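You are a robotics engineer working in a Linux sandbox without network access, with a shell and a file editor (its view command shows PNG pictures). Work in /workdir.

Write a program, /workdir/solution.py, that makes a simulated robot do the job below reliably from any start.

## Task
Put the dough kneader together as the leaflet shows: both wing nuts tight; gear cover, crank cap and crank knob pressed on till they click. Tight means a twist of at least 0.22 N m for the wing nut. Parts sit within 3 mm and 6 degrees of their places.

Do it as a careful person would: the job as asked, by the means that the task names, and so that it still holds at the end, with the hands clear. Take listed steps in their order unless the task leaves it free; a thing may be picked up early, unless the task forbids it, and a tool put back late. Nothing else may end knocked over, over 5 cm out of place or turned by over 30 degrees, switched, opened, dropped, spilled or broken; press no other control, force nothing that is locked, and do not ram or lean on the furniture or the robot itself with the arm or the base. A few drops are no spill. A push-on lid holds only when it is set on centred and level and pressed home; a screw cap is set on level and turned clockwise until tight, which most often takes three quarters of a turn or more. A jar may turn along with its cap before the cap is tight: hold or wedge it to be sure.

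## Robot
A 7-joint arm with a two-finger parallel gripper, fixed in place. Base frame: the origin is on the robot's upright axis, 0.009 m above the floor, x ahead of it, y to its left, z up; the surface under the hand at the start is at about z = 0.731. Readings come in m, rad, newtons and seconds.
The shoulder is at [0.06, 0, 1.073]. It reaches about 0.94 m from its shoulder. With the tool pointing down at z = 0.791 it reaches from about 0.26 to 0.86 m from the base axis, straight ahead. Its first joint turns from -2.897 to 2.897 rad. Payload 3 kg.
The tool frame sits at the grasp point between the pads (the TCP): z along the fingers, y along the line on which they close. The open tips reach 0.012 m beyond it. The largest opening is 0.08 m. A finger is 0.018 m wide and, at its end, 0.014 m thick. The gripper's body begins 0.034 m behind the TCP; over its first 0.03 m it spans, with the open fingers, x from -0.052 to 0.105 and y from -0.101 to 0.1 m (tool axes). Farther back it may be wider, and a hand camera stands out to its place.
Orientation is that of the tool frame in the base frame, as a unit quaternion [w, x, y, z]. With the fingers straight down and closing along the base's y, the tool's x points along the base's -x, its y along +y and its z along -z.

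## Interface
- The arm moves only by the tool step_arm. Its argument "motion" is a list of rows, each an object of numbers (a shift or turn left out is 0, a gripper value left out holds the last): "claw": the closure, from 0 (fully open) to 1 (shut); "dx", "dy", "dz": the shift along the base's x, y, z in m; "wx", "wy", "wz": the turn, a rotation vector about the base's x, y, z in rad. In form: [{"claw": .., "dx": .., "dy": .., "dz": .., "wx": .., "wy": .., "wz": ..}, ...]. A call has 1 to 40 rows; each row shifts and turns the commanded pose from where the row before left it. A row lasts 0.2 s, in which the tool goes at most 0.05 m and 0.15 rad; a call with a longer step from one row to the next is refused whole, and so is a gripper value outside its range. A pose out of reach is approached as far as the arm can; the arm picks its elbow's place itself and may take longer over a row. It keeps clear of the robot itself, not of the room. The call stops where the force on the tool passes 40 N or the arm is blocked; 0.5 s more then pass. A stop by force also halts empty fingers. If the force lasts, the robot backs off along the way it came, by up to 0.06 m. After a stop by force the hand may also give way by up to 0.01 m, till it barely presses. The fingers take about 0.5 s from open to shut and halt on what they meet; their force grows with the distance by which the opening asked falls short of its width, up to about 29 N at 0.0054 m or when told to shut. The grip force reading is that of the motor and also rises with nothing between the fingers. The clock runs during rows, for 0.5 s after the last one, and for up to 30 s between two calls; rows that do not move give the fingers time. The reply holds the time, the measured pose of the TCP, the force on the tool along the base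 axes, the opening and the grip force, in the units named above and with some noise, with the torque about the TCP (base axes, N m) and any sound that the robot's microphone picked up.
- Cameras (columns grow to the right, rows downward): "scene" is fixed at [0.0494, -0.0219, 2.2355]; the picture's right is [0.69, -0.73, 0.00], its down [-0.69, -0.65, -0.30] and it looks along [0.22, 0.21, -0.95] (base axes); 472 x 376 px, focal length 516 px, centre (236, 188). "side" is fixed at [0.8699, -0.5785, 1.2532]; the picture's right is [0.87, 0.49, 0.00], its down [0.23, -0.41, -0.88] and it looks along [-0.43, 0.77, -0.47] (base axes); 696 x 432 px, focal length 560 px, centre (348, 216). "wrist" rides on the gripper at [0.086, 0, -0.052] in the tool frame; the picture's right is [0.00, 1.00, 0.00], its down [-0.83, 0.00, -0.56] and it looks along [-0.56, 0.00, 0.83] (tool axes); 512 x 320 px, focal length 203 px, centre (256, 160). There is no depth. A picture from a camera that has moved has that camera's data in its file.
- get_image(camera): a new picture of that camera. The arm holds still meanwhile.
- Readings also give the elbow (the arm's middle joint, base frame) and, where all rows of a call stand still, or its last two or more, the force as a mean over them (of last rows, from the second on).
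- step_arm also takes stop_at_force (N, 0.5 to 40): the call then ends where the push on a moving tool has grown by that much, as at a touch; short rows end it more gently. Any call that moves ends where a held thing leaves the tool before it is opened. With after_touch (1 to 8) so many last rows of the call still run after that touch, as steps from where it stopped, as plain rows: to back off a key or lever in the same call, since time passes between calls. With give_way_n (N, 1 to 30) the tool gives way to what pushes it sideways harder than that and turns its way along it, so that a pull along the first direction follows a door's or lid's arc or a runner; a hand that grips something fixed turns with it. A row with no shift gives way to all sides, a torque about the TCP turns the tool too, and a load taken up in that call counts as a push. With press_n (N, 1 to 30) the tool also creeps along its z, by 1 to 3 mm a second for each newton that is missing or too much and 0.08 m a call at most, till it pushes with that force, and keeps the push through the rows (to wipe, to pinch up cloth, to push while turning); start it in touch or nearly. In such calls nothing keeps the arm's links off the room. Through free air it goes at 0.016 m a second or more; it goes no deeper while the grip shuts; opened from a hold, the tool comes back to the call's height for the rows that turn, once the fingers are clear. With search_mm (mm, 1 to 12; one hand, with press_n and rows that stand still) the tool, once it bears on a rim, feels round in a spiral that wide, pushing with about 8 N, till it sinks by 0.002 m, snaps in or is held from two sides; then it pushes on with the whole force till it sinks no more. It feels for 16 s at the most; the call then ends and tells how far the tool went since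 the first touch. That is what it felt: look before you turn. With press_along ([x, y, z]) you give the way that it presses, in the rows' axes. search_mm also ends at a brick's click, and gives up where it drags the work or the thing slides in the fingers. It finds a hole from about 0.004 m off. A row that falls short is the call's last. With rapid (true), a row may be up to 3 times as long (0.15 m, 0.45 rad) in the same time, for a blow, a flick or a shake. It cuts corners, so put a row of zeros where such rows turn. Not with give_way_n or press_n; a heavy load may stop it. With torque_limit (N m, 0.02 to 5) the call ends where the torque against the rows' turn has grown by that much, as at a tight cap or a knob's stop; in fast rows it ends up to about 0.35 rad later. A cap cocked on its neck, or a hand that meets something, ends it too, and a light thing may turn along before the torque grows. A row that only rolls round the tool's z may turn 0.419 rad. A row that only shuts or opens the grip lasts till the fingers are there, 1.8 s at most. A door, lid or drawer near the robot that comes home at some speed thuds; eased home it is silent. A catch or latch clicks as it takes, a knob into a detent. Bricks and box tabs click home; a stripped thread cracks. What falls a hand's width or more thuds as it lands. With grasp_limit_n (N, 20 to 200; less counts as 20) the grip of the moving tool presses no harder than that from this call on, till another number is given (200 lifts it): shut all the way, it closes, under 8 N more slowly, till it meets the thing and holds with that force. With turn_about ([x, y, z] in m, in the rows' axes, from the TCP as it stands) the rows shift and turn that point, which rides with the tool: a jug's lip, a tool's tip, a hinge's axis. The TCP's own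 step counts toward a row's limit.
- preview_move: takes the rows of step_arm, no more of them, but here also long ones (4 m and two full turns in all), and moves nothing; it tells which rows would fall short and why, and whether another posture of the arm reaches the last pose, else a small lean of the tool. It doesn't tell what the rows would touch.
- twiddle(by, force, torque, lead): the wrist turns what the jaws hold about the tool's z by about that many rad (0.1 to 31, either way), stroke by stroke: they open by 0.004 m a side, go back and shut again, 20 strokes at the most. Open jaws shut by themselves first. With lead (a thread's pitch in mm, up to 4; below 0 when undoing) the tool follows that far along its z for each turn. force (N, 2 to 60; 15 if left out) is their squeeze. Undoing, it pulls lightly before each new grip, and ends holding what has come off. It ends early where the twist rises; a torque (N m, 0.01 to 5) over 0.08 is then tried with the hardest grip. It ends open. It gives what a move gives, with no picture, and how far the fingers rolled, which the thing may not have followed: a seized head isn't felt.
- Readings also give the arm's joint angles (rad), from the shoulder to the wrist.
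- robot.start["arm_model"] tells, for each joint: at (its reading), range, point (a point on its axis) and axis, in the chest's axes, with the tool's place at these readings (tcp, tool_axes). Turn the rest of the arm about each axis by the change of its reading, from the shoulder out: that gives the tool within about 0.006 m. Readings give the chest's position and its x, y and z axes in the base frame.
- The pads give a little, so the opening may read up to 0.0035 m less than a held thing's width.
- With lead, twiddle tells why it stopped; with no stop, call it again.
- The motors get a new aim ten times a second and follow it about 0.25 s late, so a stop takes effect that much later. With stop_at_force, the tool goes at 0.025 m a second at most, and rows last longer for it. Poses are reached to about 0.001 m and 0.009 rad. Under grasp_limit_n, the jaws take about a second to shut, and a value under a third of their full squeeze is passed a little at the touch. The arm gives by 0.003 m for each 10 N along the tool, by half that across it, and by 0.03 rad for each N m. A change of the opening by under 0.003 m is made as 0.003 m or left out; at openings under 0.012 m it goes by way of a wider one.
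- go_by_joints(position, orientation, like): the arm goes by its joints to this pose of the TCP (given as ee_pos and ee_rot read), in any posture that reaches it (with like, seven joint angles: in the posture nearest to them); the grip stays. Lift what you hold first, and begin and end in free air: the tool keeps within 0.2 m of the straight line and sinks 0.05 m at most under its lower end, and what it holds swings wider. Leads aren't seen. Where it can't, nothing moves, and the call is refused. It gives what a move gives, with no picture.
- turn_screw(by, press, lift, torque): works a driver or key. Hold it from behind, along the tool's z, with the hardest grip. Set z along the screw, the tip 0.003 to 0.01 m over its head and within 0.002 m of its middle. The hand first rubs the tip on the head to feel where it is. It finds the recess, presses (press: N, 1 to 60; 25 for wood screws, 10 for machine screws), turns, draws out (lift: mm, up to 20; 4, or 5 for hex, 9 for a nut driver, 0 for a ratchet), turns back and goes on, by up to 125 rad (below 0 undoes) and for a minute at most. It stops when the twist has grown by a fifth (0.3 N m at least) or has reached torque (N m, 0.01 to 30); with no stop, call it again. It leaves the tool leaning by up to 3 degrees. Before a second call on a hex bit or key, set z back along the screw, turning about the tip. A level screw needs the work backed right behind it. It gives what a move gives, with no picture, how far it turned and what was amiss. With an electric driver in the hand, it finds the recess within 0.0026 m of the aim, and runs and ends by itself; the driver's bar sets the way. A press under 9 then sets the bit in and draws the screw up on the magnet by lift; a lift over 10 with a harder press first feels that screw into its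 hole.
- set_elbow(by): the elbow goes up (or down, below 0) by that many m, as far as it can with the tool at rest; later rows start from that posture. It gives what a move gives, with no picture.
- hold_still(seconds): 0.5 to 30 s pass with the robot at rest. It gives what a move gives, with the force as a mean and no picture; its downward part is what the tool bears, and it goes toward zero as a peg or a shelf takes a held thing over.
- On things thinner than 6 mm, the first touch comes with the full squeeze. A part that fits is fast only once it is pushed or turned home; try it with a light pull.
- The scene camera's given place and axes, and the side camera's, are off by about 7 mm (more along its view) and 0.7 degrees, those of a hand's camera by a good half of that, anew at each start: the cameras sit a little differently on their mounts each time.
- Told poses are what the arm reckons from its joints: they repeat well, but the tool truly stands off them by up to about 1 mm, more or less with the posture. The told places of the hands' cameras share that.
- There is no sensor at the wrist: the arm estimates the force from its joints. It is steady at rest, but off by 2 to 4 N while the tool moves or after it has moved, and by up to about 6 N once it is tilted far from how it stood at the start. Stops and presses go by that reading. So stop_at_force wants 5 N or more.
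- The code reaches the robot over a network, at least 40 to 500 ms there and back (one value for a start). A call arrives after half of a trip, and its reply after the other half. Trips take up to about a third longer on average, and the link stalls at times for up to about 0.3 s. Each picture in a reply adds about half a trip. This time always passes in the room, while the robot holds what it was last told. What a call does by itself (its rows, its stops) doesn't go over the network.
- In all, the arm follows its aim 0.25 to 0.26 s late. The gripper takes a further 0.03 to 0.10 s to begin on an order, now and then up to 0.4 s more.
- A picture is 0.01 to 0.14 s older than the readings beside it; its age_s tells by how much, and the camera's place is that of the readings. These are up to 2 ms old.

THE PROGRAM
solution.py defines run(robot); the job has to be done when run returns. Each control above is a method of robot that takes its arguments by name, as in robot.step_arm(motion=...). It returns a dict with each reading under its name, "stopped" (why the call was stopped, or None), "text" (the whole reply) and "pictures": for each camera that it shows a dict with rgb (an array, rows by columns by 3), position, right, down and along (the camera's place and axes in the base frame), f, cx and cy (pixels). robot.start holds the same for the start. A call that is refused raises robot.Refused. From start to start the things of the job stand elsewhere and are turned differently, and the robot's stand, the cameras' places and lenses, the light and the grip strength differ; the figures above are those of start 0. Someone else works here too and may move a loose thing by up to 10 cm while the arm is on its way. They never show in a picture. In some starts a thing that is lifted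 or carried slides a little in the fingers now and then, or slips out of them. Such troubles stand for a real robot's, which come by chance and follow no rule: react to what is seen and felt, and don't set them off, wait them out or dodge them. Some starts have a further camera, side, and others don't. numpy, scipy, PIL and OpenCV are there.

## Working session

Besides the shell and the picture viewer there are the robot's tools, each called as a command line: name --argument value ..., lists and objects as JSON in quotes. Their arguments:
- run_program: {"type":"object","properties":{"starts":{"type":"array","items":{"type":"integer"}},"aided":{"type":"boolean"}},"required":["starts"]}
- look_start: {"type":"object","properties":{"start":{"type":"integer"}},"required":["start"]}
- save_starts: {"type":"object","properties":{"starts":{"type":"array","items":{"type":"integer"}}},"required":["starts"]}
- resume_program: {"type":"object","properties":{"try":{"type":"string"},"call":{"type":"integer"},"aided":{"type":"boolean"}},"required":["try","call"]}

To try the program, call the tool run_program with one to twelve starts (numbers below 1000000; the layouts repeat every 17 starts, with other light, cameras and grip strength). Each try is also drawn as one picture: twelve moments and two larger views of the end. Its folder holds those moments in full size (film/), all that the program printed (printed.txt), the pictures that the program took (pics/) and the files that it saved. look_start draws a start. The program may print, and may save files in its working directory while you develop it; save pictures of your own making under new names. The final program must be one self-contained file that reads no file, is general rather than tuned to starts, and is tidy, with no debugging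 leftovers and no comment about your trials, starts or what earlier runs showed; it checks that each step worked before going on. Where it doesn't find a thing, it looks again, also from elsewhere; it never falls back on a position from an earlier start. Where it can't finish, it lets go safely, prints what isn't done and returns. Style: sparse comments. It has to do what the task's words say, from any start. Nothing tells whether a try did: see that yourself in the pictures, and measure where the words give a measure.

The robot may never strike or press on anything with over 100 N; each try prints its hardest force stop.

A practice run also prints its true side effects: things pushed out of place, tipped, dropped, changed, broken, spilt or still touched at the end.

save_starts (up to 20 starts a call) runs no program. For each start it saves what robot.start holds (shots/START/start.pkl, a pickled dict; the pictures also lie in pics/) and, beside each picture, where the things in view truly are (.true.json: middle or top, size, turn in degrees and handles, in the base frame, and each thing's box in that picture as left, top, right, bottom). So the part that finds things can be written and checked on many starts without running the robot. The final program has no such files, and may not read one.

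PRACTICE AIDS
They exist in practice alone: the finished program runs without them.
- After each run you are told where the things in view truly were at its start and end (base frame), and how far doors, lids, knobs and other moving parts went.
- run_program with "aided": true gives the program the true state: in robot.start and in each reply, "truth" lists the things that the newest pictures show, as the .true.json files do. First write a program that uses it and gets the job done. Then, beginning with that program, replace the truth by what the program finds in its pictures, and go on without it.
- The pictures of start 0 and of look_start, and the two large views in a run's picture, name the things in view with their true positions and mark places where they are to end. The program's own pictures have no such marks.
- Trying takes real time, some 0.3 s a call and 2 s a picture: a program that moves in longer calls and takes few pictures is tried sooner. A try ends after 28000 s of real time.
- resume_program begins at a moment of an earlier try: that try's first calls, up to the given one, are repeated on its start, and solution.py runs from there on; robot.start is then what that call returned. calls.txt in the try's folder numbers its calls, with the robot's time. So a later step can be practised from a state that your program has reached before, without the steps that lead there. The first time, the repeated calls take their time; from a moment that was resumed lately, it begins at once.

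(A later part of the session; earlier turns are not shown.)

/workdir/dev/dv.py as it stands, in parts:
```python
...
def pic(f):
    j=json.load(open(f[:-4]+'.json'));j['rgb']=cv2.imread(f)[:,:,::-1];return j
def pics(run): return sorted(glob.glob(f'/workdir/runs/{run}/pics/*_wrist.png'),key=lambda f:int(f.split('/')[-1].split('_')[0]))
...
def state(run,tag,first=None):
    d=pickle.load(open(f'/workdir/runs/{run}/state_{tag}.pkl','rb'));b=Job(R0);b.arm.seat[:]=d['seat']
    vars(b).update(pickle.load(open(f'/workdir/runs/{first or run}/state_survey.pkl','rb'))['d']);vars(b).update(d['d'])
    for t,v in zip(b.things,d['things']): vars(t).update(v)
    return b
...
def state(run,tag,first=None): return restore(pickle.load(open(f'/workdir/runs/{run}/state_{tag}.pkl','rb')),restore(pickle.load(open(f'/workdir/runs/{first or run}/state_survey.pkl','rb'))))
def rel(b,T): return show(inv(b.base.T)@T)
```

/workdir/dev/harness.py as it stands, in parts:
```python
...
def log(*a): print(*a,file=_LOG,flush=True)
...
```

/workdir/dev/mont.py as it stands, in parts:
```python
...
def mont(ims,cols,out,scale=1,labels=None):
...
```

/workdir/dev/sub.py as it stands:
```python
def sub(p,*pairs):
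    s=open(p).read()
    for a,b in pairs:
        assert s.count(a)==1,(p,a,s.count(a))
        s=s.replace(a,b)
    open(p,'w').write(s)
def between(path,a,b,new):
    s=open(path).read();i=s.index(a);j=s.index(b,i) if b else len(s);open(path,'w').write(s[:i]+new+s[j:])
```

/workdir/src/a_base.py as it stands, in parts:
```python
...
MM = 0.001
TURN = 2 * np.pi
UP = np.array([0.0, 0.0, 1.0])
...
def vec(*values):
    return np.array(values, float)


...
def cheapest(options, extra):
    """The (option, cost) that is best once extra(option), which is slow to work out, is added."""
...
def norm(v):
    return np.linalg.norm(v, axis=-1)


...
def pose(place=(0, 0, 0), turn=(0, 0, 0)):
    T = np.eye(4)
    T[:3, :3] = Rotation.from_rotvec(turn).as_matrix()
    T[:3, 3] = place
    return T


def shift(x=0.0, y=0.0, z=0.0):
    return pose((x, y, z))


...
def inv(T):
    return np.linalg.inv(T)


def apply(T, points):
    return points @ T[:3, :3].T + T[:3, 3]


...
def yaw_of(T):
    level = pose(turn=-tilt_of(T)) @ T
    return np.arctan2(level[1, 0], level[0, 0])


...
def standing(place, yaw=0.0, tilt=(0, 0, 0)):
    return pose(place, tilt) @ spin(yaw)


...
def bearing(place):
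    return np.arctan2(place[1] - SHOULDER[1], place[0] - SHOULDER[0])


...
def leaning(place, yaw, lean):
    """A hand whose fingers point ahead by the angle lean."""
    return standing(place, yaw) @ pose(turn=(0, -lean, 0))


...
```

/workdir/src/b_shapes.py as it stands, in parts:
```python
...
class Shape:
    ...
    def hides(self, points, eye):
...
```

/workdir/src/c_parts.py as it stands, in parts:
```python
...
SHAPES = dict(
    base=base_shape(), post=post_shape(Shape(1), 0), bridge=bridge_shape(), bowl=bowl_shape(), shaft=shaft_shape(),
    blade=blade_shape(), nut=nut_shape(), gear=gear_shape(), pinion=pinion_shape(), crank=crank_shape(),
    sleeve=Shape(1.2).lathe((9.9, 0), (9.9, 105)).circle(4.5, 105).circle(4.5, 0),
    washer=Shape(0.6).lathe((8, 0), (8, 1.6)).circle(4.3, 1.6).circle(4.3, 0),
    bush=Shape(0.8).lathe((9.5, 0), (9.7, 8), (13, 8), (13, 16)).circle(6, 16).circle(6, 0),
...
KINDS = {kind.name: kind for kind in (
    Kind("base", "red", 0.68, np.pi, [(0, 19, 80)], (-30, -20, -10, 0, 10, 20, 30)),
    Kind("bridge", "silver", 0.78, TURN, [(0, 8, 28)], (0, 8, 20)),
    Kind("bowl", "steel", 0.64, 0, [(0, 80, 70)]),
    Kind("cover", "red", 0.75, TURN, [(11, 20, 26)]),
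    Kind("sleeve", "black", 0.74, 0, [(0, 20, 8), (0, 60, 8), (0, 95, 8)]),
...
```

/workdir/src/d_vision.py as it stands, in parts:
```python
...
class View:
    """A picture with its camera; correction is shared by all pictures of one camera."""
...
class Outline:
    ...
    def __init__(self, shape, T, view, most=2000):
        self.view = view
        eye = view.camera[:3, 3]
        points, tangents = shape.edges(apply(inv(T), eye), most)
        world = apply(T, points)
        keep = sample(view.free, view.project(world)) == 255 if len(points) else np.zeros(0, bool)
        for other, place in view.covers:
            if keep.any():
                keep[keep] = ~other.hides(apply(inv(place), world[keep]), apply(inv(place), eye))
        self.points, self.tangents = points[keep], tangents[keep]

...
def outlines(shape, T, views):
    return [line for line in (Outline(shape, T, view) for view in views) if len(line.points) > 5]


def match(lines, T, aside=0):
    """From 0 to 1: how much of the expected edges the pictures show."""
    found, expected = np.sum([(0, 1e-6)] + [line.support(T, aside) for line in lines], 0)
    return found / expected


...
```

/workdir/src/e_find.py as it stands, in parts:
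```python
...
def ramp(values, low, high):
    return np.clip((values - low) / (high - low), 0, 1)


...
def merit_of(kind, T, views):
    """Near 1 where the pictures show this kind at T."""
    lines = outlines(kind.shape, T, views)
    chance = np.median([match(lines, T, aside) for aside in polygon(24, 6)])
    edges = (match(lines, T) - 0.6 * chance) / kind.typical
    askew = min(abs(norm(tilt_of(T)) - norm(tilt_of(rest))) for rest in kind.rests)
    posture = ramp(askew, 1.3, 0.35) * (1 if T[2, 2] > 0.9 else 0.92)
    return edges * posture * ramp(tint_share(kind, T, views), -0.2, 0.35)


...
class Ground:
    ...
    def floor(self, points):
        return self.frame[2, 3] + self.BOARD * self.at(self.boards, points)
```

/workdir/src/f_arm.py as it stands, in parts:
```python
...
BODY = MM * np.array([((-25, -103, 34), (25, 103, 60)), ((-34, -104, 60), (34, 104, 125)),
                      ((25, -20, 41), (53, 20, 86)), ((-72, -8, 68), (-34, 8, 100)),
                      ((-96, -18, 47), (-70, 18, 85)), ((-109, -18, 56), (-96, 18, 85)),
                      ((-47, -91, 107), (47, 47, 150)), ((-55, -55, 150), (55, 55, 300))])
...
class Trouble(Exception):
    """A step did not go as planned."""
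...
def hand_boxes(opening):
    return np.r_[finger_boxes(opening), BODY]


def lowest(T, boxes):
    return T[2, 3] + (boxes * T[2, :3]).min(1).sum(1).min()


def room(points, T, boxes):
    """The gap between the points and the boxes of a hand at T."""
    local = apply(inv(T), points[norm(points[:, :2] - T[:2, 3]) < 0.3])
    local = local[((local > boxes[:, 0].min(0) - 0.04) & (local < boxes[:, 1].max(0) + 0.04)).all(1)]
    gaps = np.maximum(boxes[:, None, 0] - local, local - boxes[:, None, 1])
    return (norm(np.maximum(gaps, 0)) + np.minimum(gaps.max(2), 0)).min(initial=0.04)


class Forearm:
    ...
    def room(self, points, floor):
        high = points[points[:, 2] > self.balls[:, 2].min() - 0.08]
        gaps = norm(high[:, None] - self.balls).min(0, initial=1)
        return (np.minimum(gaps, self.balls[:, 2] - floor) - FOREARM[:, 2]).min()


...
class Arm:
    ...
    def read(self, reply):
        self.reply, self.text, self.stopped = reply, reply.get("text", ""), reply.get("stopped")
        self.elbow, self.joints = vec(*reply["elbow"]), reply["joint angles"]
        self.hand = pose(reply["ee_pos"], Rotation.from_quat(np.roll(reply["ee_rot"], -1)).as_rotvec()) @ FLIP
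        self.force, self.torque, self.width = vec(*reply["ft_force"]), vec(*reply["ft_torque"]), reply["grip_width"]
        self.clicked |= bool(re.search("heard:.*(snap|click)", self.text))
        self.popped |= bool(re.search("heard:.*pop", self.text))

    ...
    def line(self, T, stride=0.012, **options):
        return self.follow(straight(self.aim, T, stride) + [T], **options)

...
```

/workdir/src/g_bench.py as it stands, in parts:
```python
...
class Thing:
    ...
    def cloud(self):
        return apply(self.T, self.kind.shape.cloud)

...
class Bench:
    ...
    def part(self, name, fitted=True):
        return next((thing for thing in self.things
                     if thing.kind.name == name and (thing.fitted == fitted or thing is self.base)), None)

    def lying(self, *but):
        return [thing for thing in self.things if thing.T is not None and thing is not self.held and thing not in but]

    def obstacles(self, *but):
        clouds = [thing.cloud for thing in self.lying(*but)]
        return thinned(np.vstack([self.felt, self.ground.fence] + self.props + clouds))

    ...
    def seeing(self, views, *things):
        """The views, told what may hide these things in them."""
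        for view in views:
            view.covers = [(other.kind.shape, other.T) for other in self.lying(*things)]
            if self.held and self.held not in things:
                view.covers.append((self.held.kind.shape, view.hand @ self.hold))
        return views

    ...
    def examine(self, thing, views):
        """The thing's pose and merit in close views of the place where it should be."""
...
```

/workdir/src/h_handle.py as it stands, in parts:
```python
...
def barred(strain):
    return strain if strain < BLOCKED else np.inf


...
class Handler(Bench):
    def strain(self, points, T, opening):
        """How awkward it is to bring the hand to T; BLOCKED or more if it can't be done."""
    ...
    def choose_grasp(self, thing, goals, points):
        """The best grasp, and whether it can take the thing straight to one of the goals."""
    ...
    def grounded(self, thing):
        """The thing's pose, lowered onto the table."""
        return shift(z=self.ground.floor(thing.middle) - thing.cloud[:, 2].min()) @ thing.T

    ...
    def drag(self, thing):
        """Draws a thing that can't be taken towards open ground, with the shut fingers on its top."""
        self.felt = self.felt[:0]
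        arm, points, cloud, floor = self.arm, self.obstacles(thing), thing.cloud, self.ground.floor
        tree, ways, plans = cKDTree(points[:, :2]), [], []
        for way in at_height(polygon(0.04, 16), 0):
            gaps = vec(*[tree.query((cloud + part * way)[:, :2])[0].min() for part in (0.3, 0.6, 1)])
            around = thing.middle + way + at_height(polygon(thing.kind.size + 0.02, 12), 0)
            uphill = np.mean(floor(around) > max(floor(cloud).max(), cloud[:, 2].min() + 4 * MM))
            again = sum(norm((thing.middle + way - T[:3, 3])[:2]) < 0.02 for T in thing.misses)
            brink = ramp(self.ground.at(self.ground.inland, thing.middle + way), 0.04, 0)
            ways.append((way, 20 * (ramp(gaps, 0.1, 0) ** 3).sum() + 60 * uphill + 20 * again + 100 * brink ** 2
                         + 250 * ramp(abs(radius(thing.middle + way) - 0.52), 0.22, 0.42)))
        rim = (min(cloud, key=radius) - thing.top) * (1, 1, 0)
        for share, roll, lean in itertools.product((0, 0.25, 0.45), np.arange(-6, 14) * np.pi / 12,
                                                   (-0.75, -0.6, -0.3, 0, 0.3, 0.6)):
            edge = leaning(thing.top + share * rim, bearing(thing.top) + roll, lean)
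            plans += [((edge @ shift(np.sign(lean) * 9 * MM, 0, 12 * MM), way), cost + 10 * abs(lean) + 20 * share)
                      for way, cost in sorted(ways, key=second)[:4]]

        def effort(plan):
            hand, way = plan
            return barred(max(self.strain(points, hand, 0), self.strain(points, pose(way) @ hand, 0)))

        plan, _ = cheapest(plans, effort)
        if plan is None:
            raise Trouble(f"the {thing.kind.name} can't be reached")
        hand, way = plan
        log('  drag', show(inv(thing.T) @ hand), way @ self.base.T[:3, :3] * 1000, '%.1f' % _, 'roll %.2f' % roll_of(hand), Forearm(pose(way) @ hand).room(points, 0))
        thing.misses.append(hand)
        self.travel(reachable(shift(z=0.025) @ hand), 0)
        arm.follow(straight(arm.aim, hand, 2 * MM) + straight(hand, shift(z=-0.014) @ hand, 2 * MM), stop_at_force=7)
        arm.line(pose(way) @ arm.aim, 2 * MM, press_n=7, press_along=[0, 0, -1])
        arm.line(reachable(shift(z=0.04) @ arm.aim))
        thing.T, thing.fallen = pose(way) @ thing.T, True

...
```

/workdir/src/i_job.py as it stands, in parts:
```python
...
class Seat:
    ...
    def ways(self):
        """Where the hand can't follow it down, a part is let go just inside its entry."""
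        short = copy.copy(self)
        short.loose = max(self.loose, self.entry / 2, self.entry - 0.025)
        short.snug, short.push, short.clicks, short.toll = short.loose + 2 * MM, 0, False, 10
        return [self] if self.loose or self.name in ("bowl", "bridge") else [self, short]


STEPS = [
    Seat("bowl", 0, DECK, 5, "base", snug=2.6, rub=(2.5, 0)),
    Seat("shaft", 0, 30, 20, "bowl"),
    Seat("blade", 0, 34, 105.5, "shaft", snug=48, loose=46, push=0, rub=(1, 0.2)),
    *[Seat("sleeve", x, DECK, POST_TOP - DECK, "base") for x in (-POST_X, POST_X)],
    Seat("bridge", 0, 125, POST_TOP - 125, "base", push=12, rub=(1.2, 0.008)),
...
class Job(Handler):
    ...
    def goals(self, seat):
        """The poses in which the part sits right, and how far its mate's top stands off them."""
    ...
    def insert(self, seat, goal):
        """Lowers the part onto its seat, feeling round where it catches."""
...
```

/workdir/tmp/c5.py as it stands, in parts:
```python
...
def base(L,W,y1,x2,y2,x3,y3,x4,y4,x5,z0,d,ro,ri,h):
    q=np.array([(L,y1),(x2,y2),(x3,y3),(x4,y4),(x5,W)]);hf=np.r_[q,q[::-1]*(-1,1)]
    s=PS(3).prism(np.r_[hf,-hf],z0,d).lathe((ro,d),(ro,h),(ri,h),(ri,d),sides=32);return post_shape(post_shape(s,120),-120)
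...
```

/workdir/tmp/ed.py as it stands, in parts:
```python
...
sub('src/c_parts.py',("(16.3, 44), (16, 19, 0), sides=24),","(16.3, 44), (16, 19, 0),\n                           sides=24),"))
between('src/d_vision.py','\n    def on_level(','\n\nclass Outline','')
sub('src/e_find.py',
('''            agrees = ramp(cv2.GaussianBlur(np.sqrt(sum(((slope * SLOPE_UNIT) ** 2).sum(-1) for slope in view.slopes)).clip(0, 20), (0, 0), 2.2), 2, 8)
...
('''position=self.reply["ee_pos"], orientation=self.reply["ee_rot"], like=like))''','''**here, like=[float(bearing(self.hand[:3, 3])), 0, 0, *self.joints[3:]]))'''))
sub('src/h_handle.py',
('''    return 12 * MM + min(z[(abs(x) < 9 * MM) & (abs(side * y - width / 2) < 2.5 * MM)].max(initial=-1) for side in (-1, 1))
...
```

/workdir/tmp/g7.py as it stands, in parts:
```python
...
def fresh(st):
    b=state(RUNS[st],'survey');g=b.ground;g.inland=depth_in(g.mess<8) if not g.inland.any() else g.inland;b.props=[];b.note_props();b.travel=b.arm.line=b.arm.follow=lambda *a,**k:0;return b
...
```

resume_program --try "037_start93" --call 61

```text
start 93: the program ran to its end; ended at 844 s after 283 calls; force stops 0; side effects: none; picture: runs/039_start93/film.png
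truly, at the start (base frame, m): kneader base middle [0.377, 0.405, 0.821], turned -39.0 degrees; kneader bowl middle [0.157, 0.677, 0.803], turned -41.0 degrees; drive shaft middle [0.214, 0.529, 0.822], turned -41.0 degrees; dough blade middle [0.022, 0.529, 0.782], turned -129.0 degrees; pillar sleeve middle [0.299, 0.628, 0.81], turned -41.0 degrees; pillar sleeve middle [0.256, 0.578, 0.81], turned -41.0 degrees; kneader bridge middle [0.668, 0.145, 0.784], turned 49.0 degrees; post washer middle [0.443, 0.167, 0.766], turned -41.0 degrees; post washer middle [0.485, 0.131, 0.766], turned -41.0 degrees; brass bush middle [0.609, 0.183, 0.765], turned -41.0 degrees; large gear middle [0.781, 0.447, 0.758], turned 16.0 degrees; steel pinion middle [0.378, 0.147, 0.778], turned 147.0 degrees; kneader crank middle [0.58, 0.287, 0.771], turned -41.0 degrees; breaker rod middle [0.093, 0.488, 0.798], turned -41.0 degrees; water dripper middle [0.347, 0.236, 0.771], turned 165.0 degrees; wing nut middle [0.523, 0.108, 0.766], turned 103.0 degrees
truly, at the end (base frame, m): kneader base middle [0.377, 0.405, 0.821], turned -39.0 degrees; kneader bowl middle [0.157, 0.677, 0.803], turned -41.0 degrees; drive shaft middle [0.214, 0.529, 0.822], turned -41.0 degrees; dough blade middle [0.022, 0.529, 0.782], turned -129.0 degrees; pillar sleeve middle [0.299, 0.628, 0.81], turned -41.0 degrees; pillar sleeve middle [0.256, 0.578, 0.81], turned -41.0 degrees; kneader bridge middle [0.668, 0.145, 0.784], turned 49.0 degrees; post washer middle [0.443, 0.167, 0.766], turned -41.0 degrees; post washer middle [0.485, 0.131, 0.766], turned -41.0 degrees; brass bush middle [0.609, 0.183, 0.765], turned -41.0 degrees; large gear middle [0.729, -0.003, 0.758], turned 10.0 degrees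; steel pinion middle [0.378, 0.147, 0.778], turned 147.0 degrees; kneader crank middle [0.58, 0.287, 0.771], turned -41.0 degrees; water dripper middle [0.347, 0.236, 0.771], turned 165.0 degrees; wing nut middle [0.523, 0.108, 0.766], turned 103.0 degrees; wing nut middle [0.464, 0.086, 0.76], turned 64.0 degrees
```

```bash
cd /workdir && grep -v keyed runs/039_start93/log.txt | cut -c1-150
```

```text
  grasp cover -2.4 [ 10.   0. -28.] yaw -180.0 tilt [ 0. -0.] cost 0.0 roll 1.88 lean 0 w 58 True
  grasp blade -2.9 [  0.   0. -49.] yaw -105.0 tilt [0. 0.] cost 0.0 roll 0.06 lean 0 w 22 True
  grasp crank -0.9 [ -0.    0.  -14.5] yaw -180.0 tilt [0. 0.] cost 0.0 roll 1.88 lean 0 w 22 True
  closeup gear [ 0.12  0.12 -0.64] yaw -4.1 tilt [ 0. -0.] 1.25
  rescan gear [ 529.12 -196.12   18.64] yaw -4.2 tilt [180.  -0.] 1.25 [1.25 0.68 0.3  1.19]
  grasp gear 48.1 [ 1.88  0.   -3.37] yaw -75.0 tilt [   0.  -157.9] cost 8.0 roll 1.07 lean 22 w 48 False
  grasp gear 48.1 [ 1.88  0.   -3.37] yaw -75.0 tilt [   0.  -157.9] cost 8.0 roll 1.07 lean 22 w 48 False
   tight [3.34 0.01 8.26] yaw 0.0 tilt [ 0. -0.]
  in place gear [0.17 0.49 0.13] yaw 0.1 tilt [ 0. -0.] 1.47
  closed 10.0 0.0472 [0.2 0.7 0.9] [-0.21  0.24 -0.1 ] yaw -0.1 tilt [ 0.  -0.1]
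   track [ 0.13 -0.1  -0.52] yaw 0.1 tilt [ 0.1 -0.4] [0.8  0.8  0.8  0.27 0.8  0.48] 0.0472
  spot [ 530.67 -108.14   29.93] yaw 24.4 tilt [93.9 15.9] 8.6 hand lean 63
   tight [-28.8    0.    14.66] yaw -0.0 tilt [0. 0.]
  closeup gear [-0.75 -3.87 -0.77] yaw -1.1 tilt [ 3.1 11.2] 0.10
  rescan gear [ 529.72 -142.46   25.24] yaw 141.6 tilt [180.   -0.2] 0.48 [0.1  0.24 0.27 0.48]
  searched gear [('[389.4  111.66   3.8 ] yaw 42.2 tilt [-9.9  0.4]', '1.21')]
  closeup gear [-2.35  0.1  -0.34] yaw -6.6 tilt [0.8 0.8] 0.22
  rescan gear [392.19 119.26  23.68] yaw 88.2 tilt [82.5 -2.2] 0.43 [0.22 0.3  0.43 0.15]
  searched gear [('[ 533.65 -147.43   17.44] yaw 141.7 tilt [180.    0.1]', '0.87'), ('[ -70.76 -209.24   21.49] yaw 88.9 tilt [90.  -1.7]', '0.74'), 
  closeup gear [-0.01  0.3  -1.04] yaw 0.0 tilt [ 0. -0.] 1.28
  rescan gear [ 533.46 -147.19   18.48] yaw 141.6 tilt [180.  -0.] 1.28 [1.28 0.69 0.27 1.28]
  grasp gear 54.3 [ 2.5   0.   -3.67] yaw -135.0 tilt [   0. -150.] cost 8.0 roll 3.41 lean 30 w 48 False
  grasp gear 54.3 [ 2.5   0.   -3.67] yaw -135.0 tilt [   0. -150.] cost 8.0 roll 3.41 lean 30 w 48 False
   tight [ 8.82 -0.03 15.28] yaw -0.0 tilt [ 0. -0.]
  in place gear [0.21 0.43 0.12] yaw 0.2 tilt [0. 0.] 1.36
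  closed 10.0 0.0472 [ 1.2 -0.8 -0.2] [-0.34  0.17  0.28] yaw 0.1 tilt [-0.2 -0. ]
   track [ 0.04 -0.23 -0.04] yaw -0.7 tilt [ 0.  -0.2] [0.72 0.72 0.72 0.24 0.72 0.72] 0.0472
  spot [ 530.72 -108.1    26.08] yaw -35.2 tilt [88.9 14.4] 7.9 hand lean 60
TROUBLE the part slipped out of the fingers stopped in row 17: the held thing left the tool; the commanded pose is now the measured one
  searched gear [('[393.63 109.2    8.63] yaw 40.3 tilt [-6.1  1.8]', '1.15')]
  closeup gear [-0.57 -3.39  2.94] yaw 1.1 tilt [-0.1 -0.1] 0.25
  rescan gear [403.1   92.68  22.36] yaw 127.2 tilt [180.  -0.] 0.41 [0.25 0.3  0.38 0.41]
  searched gear [('[ 530.48 -173.67   17.85] yaw 136.2 tilt [180.    0.1]', '0.87'), ('[ 227.66 -215.31   23.73] yaw 89.0 tilt [90.  -1.6]', '0.55'), 
  closeup gear [ 0.07  0.24 -0.64] yaw -0.0 tilt [ 0. -0.] 1.32
  rescan gear [ 530.27 -173.55   18.49] yaw 136.2 tilt [180.    0.1] 1.32 [1.32 0.69 0.25 1.32]
  grasp gear 54.2 [ 2.51 -0.   -3.67] yaw -120.0 tilt [   0.  -149.9] cost 8.0 roll 3.23 lean 30 w 48 False
  grasp gear 54.2 [ 2.51 -0.   -3.67] yaw -120.0 tilt [   0.  -149.9] cost 8.0 roll 3.23 lean 30 w 48 False
   tight [ 9.16 -0.02 15.86] yaw 0.0 tilt [ 0. -0.]
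  in place gear [ 0.05 -0.21  0.06] yaw -0.2 tilt [0. 0.] 1.29
  closed 10.0 0.0472 [ 0.1 -0.7 -0.6] [-0.4   0.46 -0.38] yaw -0.0 tilt [-0.  -0.2]
   track [-0.02 -0.11 -0.49] yaw -0.1 tilt [0.3 0. ] [0.79 0.78 0.79 0.22 0.79 0.78] 0.0472
  spot [ 530.72 -108.1    26.18] yaw -20.8 tilt [88.6 14.4] 7.9 hand lean 60
   tight [-23.59  -0.    13.53] yaw 0.0 tilt [ 0. -0.]
  closeup gear [ 4.15 -0.92  1.16] yaw -0.0 tilt [ 2.2 -3.8] 0.06
  rescan gear [ 538.11 -134.24   -0.29] yaw 41.9 tilt [ 0. -0.] 0.28 [0.06 0.28 0.23 0.18]
  searched gear [('[389.28 111.59   4.88] yaw 40.1 tilt [-6.   2.5]', '1.04')]
  closeup gear [-5.02 -3.03  5.36] yaw -0.7 tilt [0.1 0. ] 0.26
  rescan gear [374.94 101.65  25.  ] yaw -93.4 tilt [-89.8   5.3] 0.35 [0.26 0.16 0.35 0.31]
  searched gear [('[ 548.7  -152.5    18.35] yaw 132.3 tilt [180.    0.1]', '0.90')]
  closeup gear [ 0.4  -1.77 -0.6 ] yaw -1.9 tilt [ 0. -0.] 0.03
  rescan gear [ 577.7  -161.87   32.28] yaw -10.4 tilt [-26.6 -92.1] 0.21 [0.03 0.1  0.21 0.08]
  searched gear [('[ 596.78 -175.94   17.95] yaw 135.1 tilt [180.    0.1]', '0.83'), ('[364.61 376.48  34.1 ] yaw 156.4 tilt [36.  82.5]', '0.58'), ('
  closeup gear [-0.19  0.16 -0.45] yaw -0.2 tilt [ 0. -0.] 1.31
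  rescan gear [ 596.8  -175.69   18.4 ] yaw 134.9 tilt [180.   0.] 1.31 [1.31 0.7  0.24 1.31]
  grasp gear 61.0 [ 1.87  0.   -3.36] yaw 90.0 tilt [   0. -158.] cost 8.0 roll -0.74 lean 22 w 48 False
  grasp gear 61.0 [ 1.87  0.   -3.36] yaw 90.0 tilt [   0. -158.] cost 8.0 roll -0.74 lean 22 w 48 False
   tight [3.33 0.   8.25] yaw -0.0 tilt [0. 0.]
  in place gear [ 0.11  0.54 -0.06] yaw -0.0 tilt [0. 0.] 1.43
  closed 10.0 0.0472 [-0.4  0.3  3.7] [0.63 0.09 0.57] yaw 0.0 tilt [ 0.  -0.3]
   track [-0.28  0.   -6.96] yaw -3.0 tilt [-0.3 -0.7] [0.31 0.72 0.31 0.71 0.71 0.19] 0.0468
  spot [551.02 -61.79  27.82] yaw -138.5 tilt [74.7 60. ] 8.7 hand lean 63
   tight [-25.39  -0.    12.93] yaw -0.0 tilt [ 0. -0.]
  closeup gear [ 5.71  0.45 -2.79] yaw -19.0 tilt [5.3 1.2] 0.99
  rescan gear [544.25 -63.11  24.14] yaw -158.3 tilt [71.5 55.4] 0.99 [0.99 0.33 0.98 0.28]
  grasp gear 20.9 [  4.11   0.   -10.84] yaw 135.0 tilt [  0.  -55.4] cost 8.1 roll 1.56 lean 35 w 48 False
  grasp gear 20.9 [  4.11   0.   -10.84] yaw 135.0 tilt [  0.  -55.4] cost 8.1 roll 1.56 lean 35 w 48 False
   tight [ 9.58 -1.27 13.68] yaw -0.0 tilt [0. 0.]
  in place gear [ 0.15 -0.18 -0.11] yaw -0.2 tilt [ 0. -0.] 1.59
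  closed 10.0 0.0468 [ 0.7 -0.1  0. ] [-0.15 -0.05 -0.46] yaw -0.0 tilt [ 0.3 -0.1]
   track [ 0.4  -0.07 -0.4 ] yaw -0.2 tilt [-0.2  0.6] [0.8  0.8  0.8  0.28 0.81 0.8 ] 0.0468
  spot [532.78 -92.33   7.2 ] yaw 114.7 tilt [-2.4 -5.6] 3.1 hand lean 49
   tight [-21.62   0.    19.  ] yaw -0.0 tilt [ 0. -0.]
  grasp gear -1.3 [ -0.06   0.   -22.06] yaw 135.0 tilt [0. 0.] cost 1.1 roll -1.04 lean 6 w 22 True
  grasp knob 0.4 [ -3.2    0.   -26.78] yaw -121.9 tilt [0. 8.] cost 1.8 roll 1.48 lean 8 w 26 True
  grasp bush -2.8 [  0.   0. -21.] yaw -68.0 tilt [0. 0.] cost 0.0 roll 1.10 lean 0 w 26 True
  grasp cap 0.6 [ -0.81   0.   -14.23] yaw -113.8 tilt [0. 8.] cost 2.4 roll 1.76 lean 8 w 18 True
  grasp pinion -2.6 [  0.  -0. -33.] yaw 120.0 tilt [ 0. -0.] cost 0.0 roll 0.03 lean 0 w 15 True
[532.82 -92.54   2.46] yaw 114.5 tilt [-2.1 -5.5]
```

```bash
cd /workdir && cat > tmp/e1.py <<'E'
import sys;sys.path.insert(0,'dev')
from sub import sub
sub('src/d_vision.py',('''        self.points, self.tangents = points[keep], tangents[keep]''','''        self.points, self.tangents, self.share = points[keep], tangents[keep], keep.sum() / max(len(keep), 1)'''))
sub('src/e_find.py',('''    edges = (match(lines, T) - 0.6 * chance) / kind.typical
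''','''    edges = (match(lines, T) - 0.6 * chance) / kind.typical * ramp(sum(line.share for line in lines), 0, 0.5)
'''))
E
python3 tmp/e1.py; cat > tmp/k1.py <<'E'
exec(open('/workdir/dev/dv.py').read())
b=state('037_start93','survey');fs=pics('039_start93');g=b.part('gear',False)
T=b.base.T@standing(vec(389.4,111.66,3.8)*MM,np.radians(42.2),np.radians((-9.9,0.4,0)))
for k in range(6,14):
    V=b.seeing([View(pic(f),b.arm.seat,.08) for f in fs[k:k+1]],g);print(k,[round(l.share,2) for l in outlines(g.kind.shape,T,V)],merit_of(g.kind,T,V))
b=state('037_start102',11)
for t in b.things:
    if not t.fitted: print(t.kind.name,rel(b,t.T))
fs=pics('036_start102')
p=b.part('pinion',False);p.fallen=True
for k,xy in ((287,(151,53)),(297,(154,28)),(len(fs)-3,(154,28))):
    V=[View(pic(f),b.arm.seat,.08) for f in fs[k:k+3]]
    p.T=b.base.T@shift(xy[0]*MM,xy[1]*MM);T,m=b.examine(p,V);p.T=T
    s=STEPS[12];b.choose_grasp(p,[(shift(z=w.loose)@g,w.toll) for w in s.ways() for g in b.goals(s)[0]],b.obstacles(p))
mont([cv2.imread(fs[k]) for k in (273,287,288,289,290,294,295,296,301)],3,'/workdir/tmp/a.png',1)
E
python3 tmp/k1.py
```

```text
6 [] 0.0
7 [] 0.0
8 [] 0.0
9 [np.float64(0.04)] 0.09479209379377115
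10 [] 0.0
11 [] 0.0
12 [np.float64(0.47)] 0.13796213699192478
13 [] 0.0
base [0. 0. 0.] yaw -0.0 tilt 0.0
cover [289.59  71.56   7.7 ] yaw 6.8 tilt 0.0
dripper [-344.35 -104.31    8.06] yaw 53.9 tilt 0.0
crank [ 104.85 -167.77    1.26] yaw -179.5 tilt 0.0
knob [202.38 -27.43   9.46] yaw 53.3 tilt 0.0
cap [262.21 -31.98   8.24] yaw 20.1 tilt 0.0
rod [-273.36  -95.47    6.95] yaw 50.0 tilt 0.8
pinion [219.6   14.46   6.83] yaw 148.6 tilt 0.0
  closeup pinion [ 1.83 -1.52 -9.16] yaw -1.8 tilt 0.0 0.42
  rescan pinion [161.9   28.57  13.09] yaw -67.0 tilt 101.9 0.87 [0.42 0.49 0.87 0.46]
   keyed [ -2.9  21.1 -14.9   9.1 -26.9] [0.48 0.48 0.46 0.48]
  grasp pinion 300.0 None False
  closeup pinion [  2.66 -13.96  -6.96] yaw 15.2 tilt 0.0 0.50
  rescan pinion [163.07   4.45  13.61] yaw -69.7 tilt 101.9 0.88 [0.5  0.54 0.88 0.38]
   keyed [ -3.14  20.86 -15.14   8.86 -27.14] [0.47 0.47 0.47 0.48]
  grasp pinion 300.0 None False
  closeup pinion [  3.2  -13.34  -6.01] yaw 17.9 tilt 0.0 0.50
  rescan pinion [163.15   4.28  13.3 ] yaw -69.9 tilt 101.9 0.88 [0.5  0.49 0.88 0.4 ]
   keyed [ -3.51  20.49 -15.51   8.49 -27.51] [0.46 0.46 0.46 0.47]
  grasp pinion 300.0 None False
```

View /workdir/tmp/a.png

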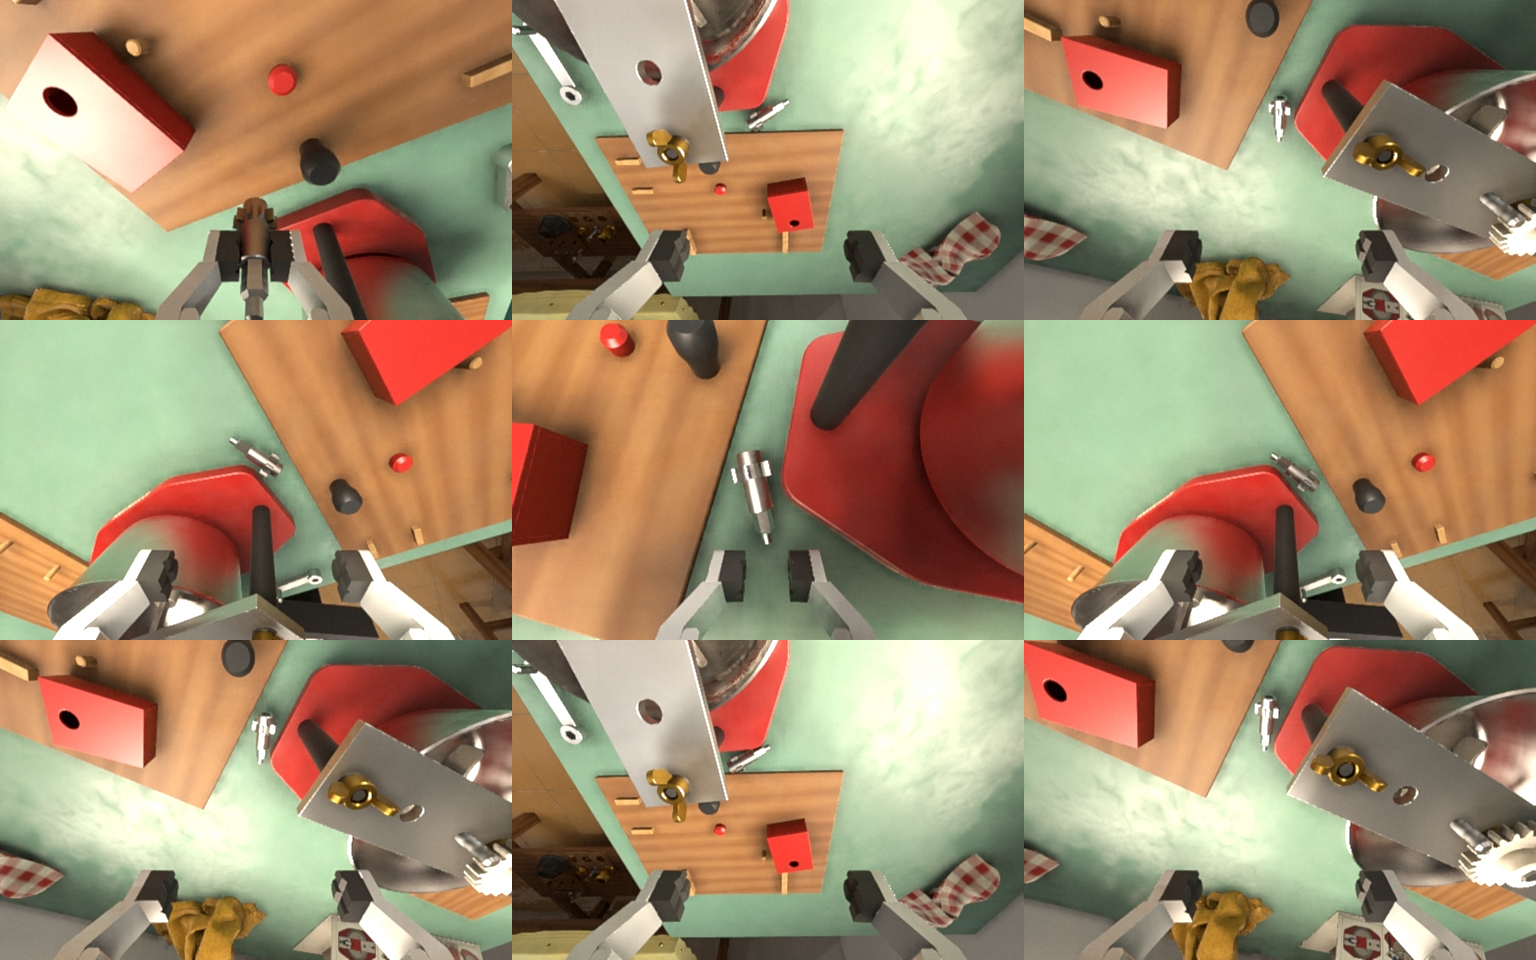

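```bash
cd /workdir && cat tmp/g8.py; grep -n "def leaning" -A6 src/a_base.py; grep -h -A3 'TROUBLE the part slipped' runs/03[3457]_start*/log.txt | grep -c TROUBLE;  python3 - <<'E'
import glob,re
for f in sorted(glob.glob('/workdir/runs/0[23]*_start*/log.txt')):
    L=open(f).read().split('\n')
    for i,l in enumerate(L):
        if 'TROUBLE the part slipped' in l:
            last=None
            for m in L[i+1:]:
                if m.startswith('  rescan'): last=m
                if m.startswith('  grasp') or m.startswith('FAILED'): print(f.split('/')[-2],re.sub(' +',' ',(last or '')[9:70]),'|',' '.join(m.split()[:3]));break
E
```

```text
__name__='x';exec(open('/workdir/tmp/g7.py').read())
rng=np.random.default_rng(1)
for name in sys.argv[1].split():
    k=[s.name for s in STEPS].index(name);s=STEPS[k]
    for rest in KINDS[name].rests[1:] or KINDS[name].rests:
        out=[];t0=time.time()
        for trial in range(int(sys.argv[2])):
            b=fresh(int(rng.integers(17)))
            for p in STEPS[:k]: t=b.part(p.name,False);t.T,t.fitted=b.goals(p)[0][0],True
            t=b.part(name,False);home=t.middle;tree=cKDTree(b.obstacles(t)[:,:2])
            for _ in range(999):
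                f=rng.uniform(0,.8);p=home*(1-f)+f*b.base.middle+rng.normal(0,.04,3)
                t.T=standing(p,rng.uniform(0,7))@rest;t.T=b.grounded(t);q=apply(inv(b.base.T),t.cloud)
                if tree.query(t.cloud[:,:2])[0].min()>1*MM and np.ptp(b.ground.floor(t.cloud))==0 and q[:,1].min()>-.2 and (abs(q[:,:2])/(.14,.085)).max(1).min()>1: break
            r='';where=rel(b,t.T)
            for _ in range(6):
                g,d=b.choose_grasp(t,goals_of(b,s),b.obstacles(t))
                if g is None:
                    try: b.drag(t);r+='d';continue
                    except Trouble: r+='X'+where[:22];break
                if d: r+='D%.0f'%np.degrees(norm(tilt_of(g.hold)));break
                X=down(b,t,g,b.obstacles(t),0);r+='s%.0f/%.0f,'%(np.degrees(norm(tilt_of(X))),1000*(apply(X,t.kind.shape.cloud)[:,2].min()-t.cloud[:,2].min()))
            else: r+='LOOP'+where[:22]
            out.append(r)
            if len(sys.argv)>3 and re.search(sys.argv[3],r): print(where,*[l[:130] for l in L[-8:]],sep='\n   ');sys.exit()
        print(name,'%.0f'%np.degrees(norm(tilt_of(rest))),' '.join(out),'%.0fs'%((time.time()-t0)/len(out)),flush=True)
121:def leaning(place, yaw, lean):
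122-    """A hand whose fingers point ahead by the angle lean."""
123-    return standing(place, yaw) @ pose(turn=(0, -lean, 0))
124-
125-
126-def viewing(target, yaw, lean, distance):
127-    return leaning(target, yaw, lean) @ pose(-MOUNT[:3, 3] - MOUNT[:3, 2] * distance)
18
021_start4 cover [161.83 79.37 31.97] yaw 92.6 tilt [ 4. -89.9] 0.21 | grasp cover 60.0
023_start1  | grasp cover -0.6
023_start5 cover [210.7 100.95 7.38] yaw 12.5 tilt [-0. -0.] 1.07 | grasp cover -0.5
023_start5 rod [-199.86 -62.45 4.45] yaw -133.5 tilt [-62.9 59.7] 0 | grasp rod 60.0
025_start0  | grasp pinion -2.1
025_start0 shaft [-154.98 4.29 10.97] yaw 95.7 tilt [92.3 9.2] 0.9 | grasp shaft 55.4
025_start0 blade [-420.26 -128.95 7.2 ] yaw 58.4 tilt [6.5 3.4] 1.03  | grasp blade -0.7
025_start12 sleeve [-204.48 50.34 7.55] yaw 40.0 tilt [0. 0.] 1.14 [ | grasp sleeve -1.6
025_start15 bridge [391.5 -10.39 19.91] yaw 90.4 tilt [ 0. -0.] 0.98 [0 | grasp bridge -0.1
025_start15 washer [ 194.59 -114.3 8.03] yaw 102.3 tilt [0. 0.] 1.10  | grasp washer 11.4
025_start5 rod [-269.76 -125.26 8.62] yaw 41.5 tilt [0. 0.] 1.05 [1.0 | grasp rod -1.1
025_start9 blade [-179.17 -168.48 7.33] yaw 71.8 tilt [5.6 5.1] 1.01  | grasp blade -0.6
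025_start9 bush [309.51 -29.21 8.29] yaw 44.5 tilt [ 0. -0.] 1.04 [1.0 | grasp bush -0.5
025_start9 bush [307.49 -27.85 8.26] yaw 53.2 tilt [ 0. -0.] 1.04 [1.0 | grasp bush -0.3
025_start9 cover [214.15 96.55 7.67] yaw 8.2 tilt [0. 0.] 1.07 [1.07  | grasp cover -0.3
025_start9 cover [213.88 100.84 7.91] yaw 5.1 tilt [ 0. -0.] 1.06 [1.0 | grasp cover -0.3
026_start19 pinion [545.6 -8.42 15.97] yaw -8.1 tilt [-96.7 -30.9] 0.9 | grasp pinion 34.3
026_start21 dripper [-551.9 -123. 2.98] yaw -121.1 tilt [-44.9 27. | grasp dripper 1.5
026_start25  | grasp pinion -2.6
026_start25 washer [ 186.67 -128.09 8.06] yaw 38.0 tilt [0. 0.] 1.18 [ | grasp washer 25.3
026_start26  | grasp nut -2.3
026_start26 blade [-165.62 -163.35 5.43] yaw 74.1 tilt [-3.9 9.2] 1.0 | grasp blade -2.7
029_start34  | grasp nut 45.5
029_start34 sleeve [-140.77 50.18 17.08] yaw -50.9 tilt [-69.8 -56.8] | grasp sleeve 41.4
029_start34 crank [ 112.71 -171.81 1.15] yaw -165.8 tilt [ 0. -0.] 0.8 | grasp crank -0.9
029_start36  | grasp pinion 2.0
029_start36 bridge [186.6 -22.8 19.39] yaw 60.1 tilt [ 8.5 -0.8] 1.06  | grasp bridge 18.3
029_start40 sleeve [-232.66 72.27 17.31] yaw 102.8 tilt [87.8 19.9] 0 | grasp sleeve 45.0
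029_start40 nut [517.75 -10.76 -0.25] yaw -153.3 tilt [0. 0.] 1.13 [1.13 | grasp nut -1.1
029_start42  | grasp nut 24.8
030_start62  | grasp crank -2.4
030_start64 pinion [-469.82 -163.6 16.15] yaw 32.4 tilt [ 54.6 -86. ]  | grasp pinion 18.5
030_start67 washer [177.57 -47.09 7.55] yaw 111.8 tilt [ 0. -0.] 1.24 [ | grasp washer 300.0
030_start67 gear [291.97 232. -1.07] yaw 114.6 tilt [0. 0.] 1.27 [1.25 | grasp gear -1.1
030_start67 cap [185.97 16.22 12.28] yaw 120.8 tilt [0. 0.] 1.01 [1.01  | grasp cap 13.7
033_start4 nut [-590.78 -89.09 -0.78] yaw 94.4 tilt [0. 0.] 1.05 [1.0 | grasp nut -0.7
033_start5 gear [336.3 225.09 -1.05] yaw 30.9 tilt [ 0. -0.] 1.25 [1.2 | grasp gear 6.4
034_start73 shaft [-205.18 -15.61 17.12] yaw 60.5 tilt [-21.5 -0. ] 0 | grasp shaft -2.0
034_start73 bush [319.78 -19.52 7.82] yaw 45.9 tilt [ 0. -0.] 1.01 [1.0 | grasp bush -0.5
034_start73 knob [201.8 -17.69 10.96] yaw 40.4 tilt [ 0. -0.] 1.03 [1.0 | grasp knob 0.6
034_start74 bush [392.57 -29.79 8.32] yaw 64.5 tilt [ 0. -0.] 1.06 [1.0 | grasp bush -0.4
034_start74 crank [586.72 14.17 0.89] yaw -100.2 tilt [ 0. -0.] 0.94 [ | grasp crank 0.7
034_start79 bush [321.85 -10.19 7.31] yaw 104.4 tilt [0. 0.] 0.98 [0.98 | grasp bush -0.6
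035_start82 nut [486.94 -71.06 -0.13] yaw 84.8 tilt [ 0. -0.] 1.06 [1.06 | grasp nut -2.7
035_start85 nut [ 6.1 248.76 6.81] yaw -113.9 tilt [-59.9 -65.2] 1.04 | grasp nut 44.3
035_start88 washer [ 243.72 -124.45 8.58] yaw 66.0 tilt [ 0. -0.] 1.21 | grasp washer 25.2
035_start88 dripper [-128.18 -131.27 4.52] yaw -11.0 tilt [-10. -51.4 | grasp dripper 2.2
035_start90 gear [411.03 166.49 5.26] yaw 38.9 tilt [-13. -0.1] 1.23  | grasp gear 12.3
035_start90 shaft [-204.74 -15.09 7.78] yaw 67.5 tilt [0. 0.] 1.03 [1 | grasp shaft -2.9
037_start93 gear [ 528.89 -196. 18.49] yaw 126.8 tilt [180. 0.1] 1 | grasp gear 61.7
037_start93 sleeve [-203.31 56.99 7.31] yaw 5.8 tilt [0. 0.] 1.15 [1 | grasp sleeve -1.8
037_start93 sleeve [-203.74 56.7 7.59] yaw 38.7 tilt [0. 0.] 1.14 [ | grasp sleeve -1.8
037_start93 gear [-124.93 -6.48 125.62] yaw 49.2 tilt [ 0. -0.] 0.35 [ | FAILED
039_start93 gear [ 530.27 -173.55 18.49] yaw 136.2 tilt [180. 0.1] 1 | grasp gear 54.2
```

```bash
cd /workdir && grep -n "def cheapest" -A14 src/*.py | cut -d- -f3-; cat > tmp/g9.py <<'E'
__name__='x';exec(open('/workdir/tmp/g7.py').read())
for name in sys.argv[1].split():
    rng=np.random.default_rng(len(name)+ord(name[0]))
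    k=[s.name for s in STEPS].index(name);s=STEPS[k]
    out=[];t0=time.time()
    for trial in range(int(sys.argv[2])):
        st=int(rng.integers(17));b=fresh(st);rest=KINDS[name].rests[min(trial%2 or name in('pinion','knob','rod','dripper'),len(KINDS[name].rests)-1)]
        for p in STEPS[:k]: t=b.part(p.name,False);t.T,t.fitted=b.goals(p)[0][0],True
        t=b.part(name,False);tree=cKDTree(b.obstacles(t)[:,:2]);side=np.sign(apply(inv(b.base.T),t.middle)[0])
        for _ in range(999):
            p=apply(b.base.T,vec(side*rng.uniform(.1,.19),rng.uniform(-.08,.08),0))
            t.T=standing(p,rng.uniform(0,7))@pose(-apply(rest,t.kind.middle))@rest;t.T=b.grounded(t);q=apply(inv(b.base.T),t.middle)
            if tree.query(t.cloud[:,:2])[0].min()>1*MM and np.ptp(b.ground.floor(t.cloud))==0 and not SHAPES['base'].hides(q[None]*(1,1,0),q+UP)[0]: break
        r='';where=str((q[:2]*1000).astype(int))
        for _ in range(6):
            g,d=b.choose_grasp(t,[],b.obstacles(t))
            if g is None:
                try: b.drag(t);r+='d';continue
                except Trouble: r+=f'X{st}'+where;break
            r+='G';break
        else: r+='LOOP'+where
        out.append(r)
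    print(name,' '.join(out),'%.0fs'%((time.time()-t0)/len(out)),flush=True)
E
(timeout 550 python3 tmp/g9.py "washer nut bush gear pinion" 8 > tmp/o1.txt 2>&1 &); timeout 550 python3 tmp/g9.py "cover dripper rod crank knob cap" 8; sleep 20; cat tmp/o1.txt
```

```text
src/a_base.py:33:def cheapest(options, extra):
    """The (option, cost) that is best once extra(option), which is slow to work out, is added."""
    best = None, np.inf
    for option, cost in sorted(options, key=second):
        if cost < best[1]:
            best = min(best, (option, cost + extra(option)), key=second)
    return best


def norm(v):
    return np.linalg.norm(v, axis=-1)


def unit(v):
    return v / np.maximum(norm(v), 1e-12)[..., None]
cover G G G G G G G G 2s
dripper G G G dG G G G G 3s
rod dG G G dG dG G G G 3s
crank ddddG dG dG G ddG G G dG 3s
knob G G G G G G G G 5s
cap G dX2[161  -5] G G G G G dG 8s
washer X7[144 -17] G G G G X9[157  47] G G 2s
nut G dG G dddG G X10[-154   13] G dG 5s
bush G G G G G G G G 1s
gear G dG G G G G G G 2s
pinion G X15[151   6] dG G G G G G 5s
```

```bash
cd /workdir && cat > tmp/e1.py <<'E'
import sys;sys.path.insert(0,'dev')
from sub import sub
sub('src/h_handle.py',('''        for share, roll, lean in itertools.product((0, 0.25, 0.45), np.arange(-6, 14) * np.pi / 12,
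                                                   (-0.75, -0.6, -0.3, 0, 0.3, 0.6)):
            edge = leaning(thing.top + share * rim, bearing(thing.top) + roll, lean)
            plans += [((edge @ shift(np.sign(lean) * 9 * MM, 0, 12 * MM), way), cost + 10 * abs(lean) + 20 * share)
                      for way, cost in sorted(ways, key=second)[:4]]

        def effort(plan):
            hand, way = plan
            return barred(max(self.strain(points, hand, 0), self.strain(points, pose(way) @ hand, 0)))

        plan, _ = cheapest(plans, effort)
        if plan is None:
            raise Trouble(f"the {thing.kind.name} can't be reached")
        hand, way = plan
''','''        for share, yaw, lean in itertools.product((0, 0.25, 0.45), np.arange(24) * TURN / 24, np.arange(-6, 9) / 7.5):
            edge = leaning(thing.top + share * rim, yaw_of(self.base.T) + yaw, lean)
            hands.append((edge @ shift(np.sign(lean) * 9 * MM, 0, 12 * MM), 10 * abs(lean) + 20 * share))

        def best_way(hand):
            start = barred(self.strain(points, hand, 0))
            options = [(way, cost + start / 2) for way, cost in sorted(ways, key=second)[:6]]
            return cheapest(options, lambda way: barred(self.strain(points, pose(way) @ hand, 0)) / 2)

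        hand, _ = cheapest(hands, lambda hand: best_way(hand)[1])
        if hand is None:
            raise Trouble(f"the {thing.kind.name} can't be reached")
        way = best_way(hand)[0]
'''),("tree, ways, plans = cKDTree","tree, ways, hands = cKDTree"))
E
python3 tmp/e1.py; (timeout 550 python3 tmp/g9.py "washer nut pinion" 8 > tmp/o1.txt 2>&1 &); timeout 550 python3 tmp/g9.py "rod crank cap" 8; sleep 20; cat tmp/o1.txt
```

```text
rod dG G G dG dG G G G 4s
crank ddddG dG dG G ddG G G dG 5s
cap G ddG G G G G G dG 8s
washer X7[144 -17] G G G G X9[157  47] G G 1s
nut G dG G dddG G X10[-154   13] G dG 4s
pinion G dddG dG G G G G G 6s
```

```bash
cd /workdir && cat > tmp/g10.py <<'E'
__name__='x';exec(open('/workdir/tmp/g7.py').read())
for name,st,xy in (('washer',7,(144,-17)),('washer',9,(157,47)),('nut',10,(-154,13))):
    k=[s.name for s in STEPS].index(name);b=fresh(st)
    for p in STEPS[:k]: t=b.part(p.name,False);t.T,t.fitted=b.goals(p)[0][0],True
    t=b.part(name,False);t.T=b.base.T@shift(xy[0]*MM,xy[1]*MM);points=b.obstacles(t)
    print(name,[(o.kind.name,(apply(inv(b.base.T),o.top)*1000).astype(int)) for o in b.lying(t) if norm((o.middle-t.middle)[:2])<.15 and not o.fitted])
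    R=[]
    for yaw,lean,side in itertools.product(np.arange(24)*TURN/24,np.arange(-6,9)/7.5,(-.4,-.2,0,.2,.4)):
        h=leaning(t.top,yaw_of(b.base.T)+yaw,lean)@pose(turn=(side,0,0))@shift(np.sign(lean)*9*MM,np.sign(side)*12*MM,12*MM)
        R.append((b.strain(points,h,0),np.degrees(yaw),lean,side,1000*room(points,h,hand_boxes(0)),1000*(lowest(h,BODY)-b.table)))
    print(np.array(sorted(R)[:5]))
E
python3 tmp/g10.py
```

```text
washer [('base', array([  0,   0, 142])), ('knob', array([200, -12,  44])), ('cap', array([260, -12,  20]))]
[[121.91 135.     0.53  -0.2   -4.38   6.14]
 [124.79 150.     0.53  -0.2   -4.96   6.14]
 [125.57 330.    -0.53   0.4   -5.11  -0.57]
 [126.16 165.     0.53  -0.2   -5.23   6.14]
 [127.48 210.     0.53   0.2   -5.5    6.14]]
washer [('cover', array([225, 115,  38])), ('knob', array([199, -20,  43])), ('cap', array([259, -20,  20]))]
[[  7.24 210.     0.27   0.4    1.62   4.07]
 [ 32.96 180.     0.27   0.2    0.33  23.43]
 [ 34.72 210.     0.13   0.4    0.29   6.34]
 [ 64.08 195.     0.13   0.4   -0.38   6.34]
 [ 88.35 225.     0.27   0.    -0.    35.59]]
nut []
[[  2.17 105.    -0.67  -0.4    3.49  13.45]
 [  2.83 105.    -0.53  -0.4    2.38  15.73]
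 [  4.55 120.    -0.8   -0.4    3.03  11.25]
 [  4.55 105.    -0.8   -0.4    2.87  11.25]
 [  5.51 240.    -0.8    0.4    2.4   11.25]]
```

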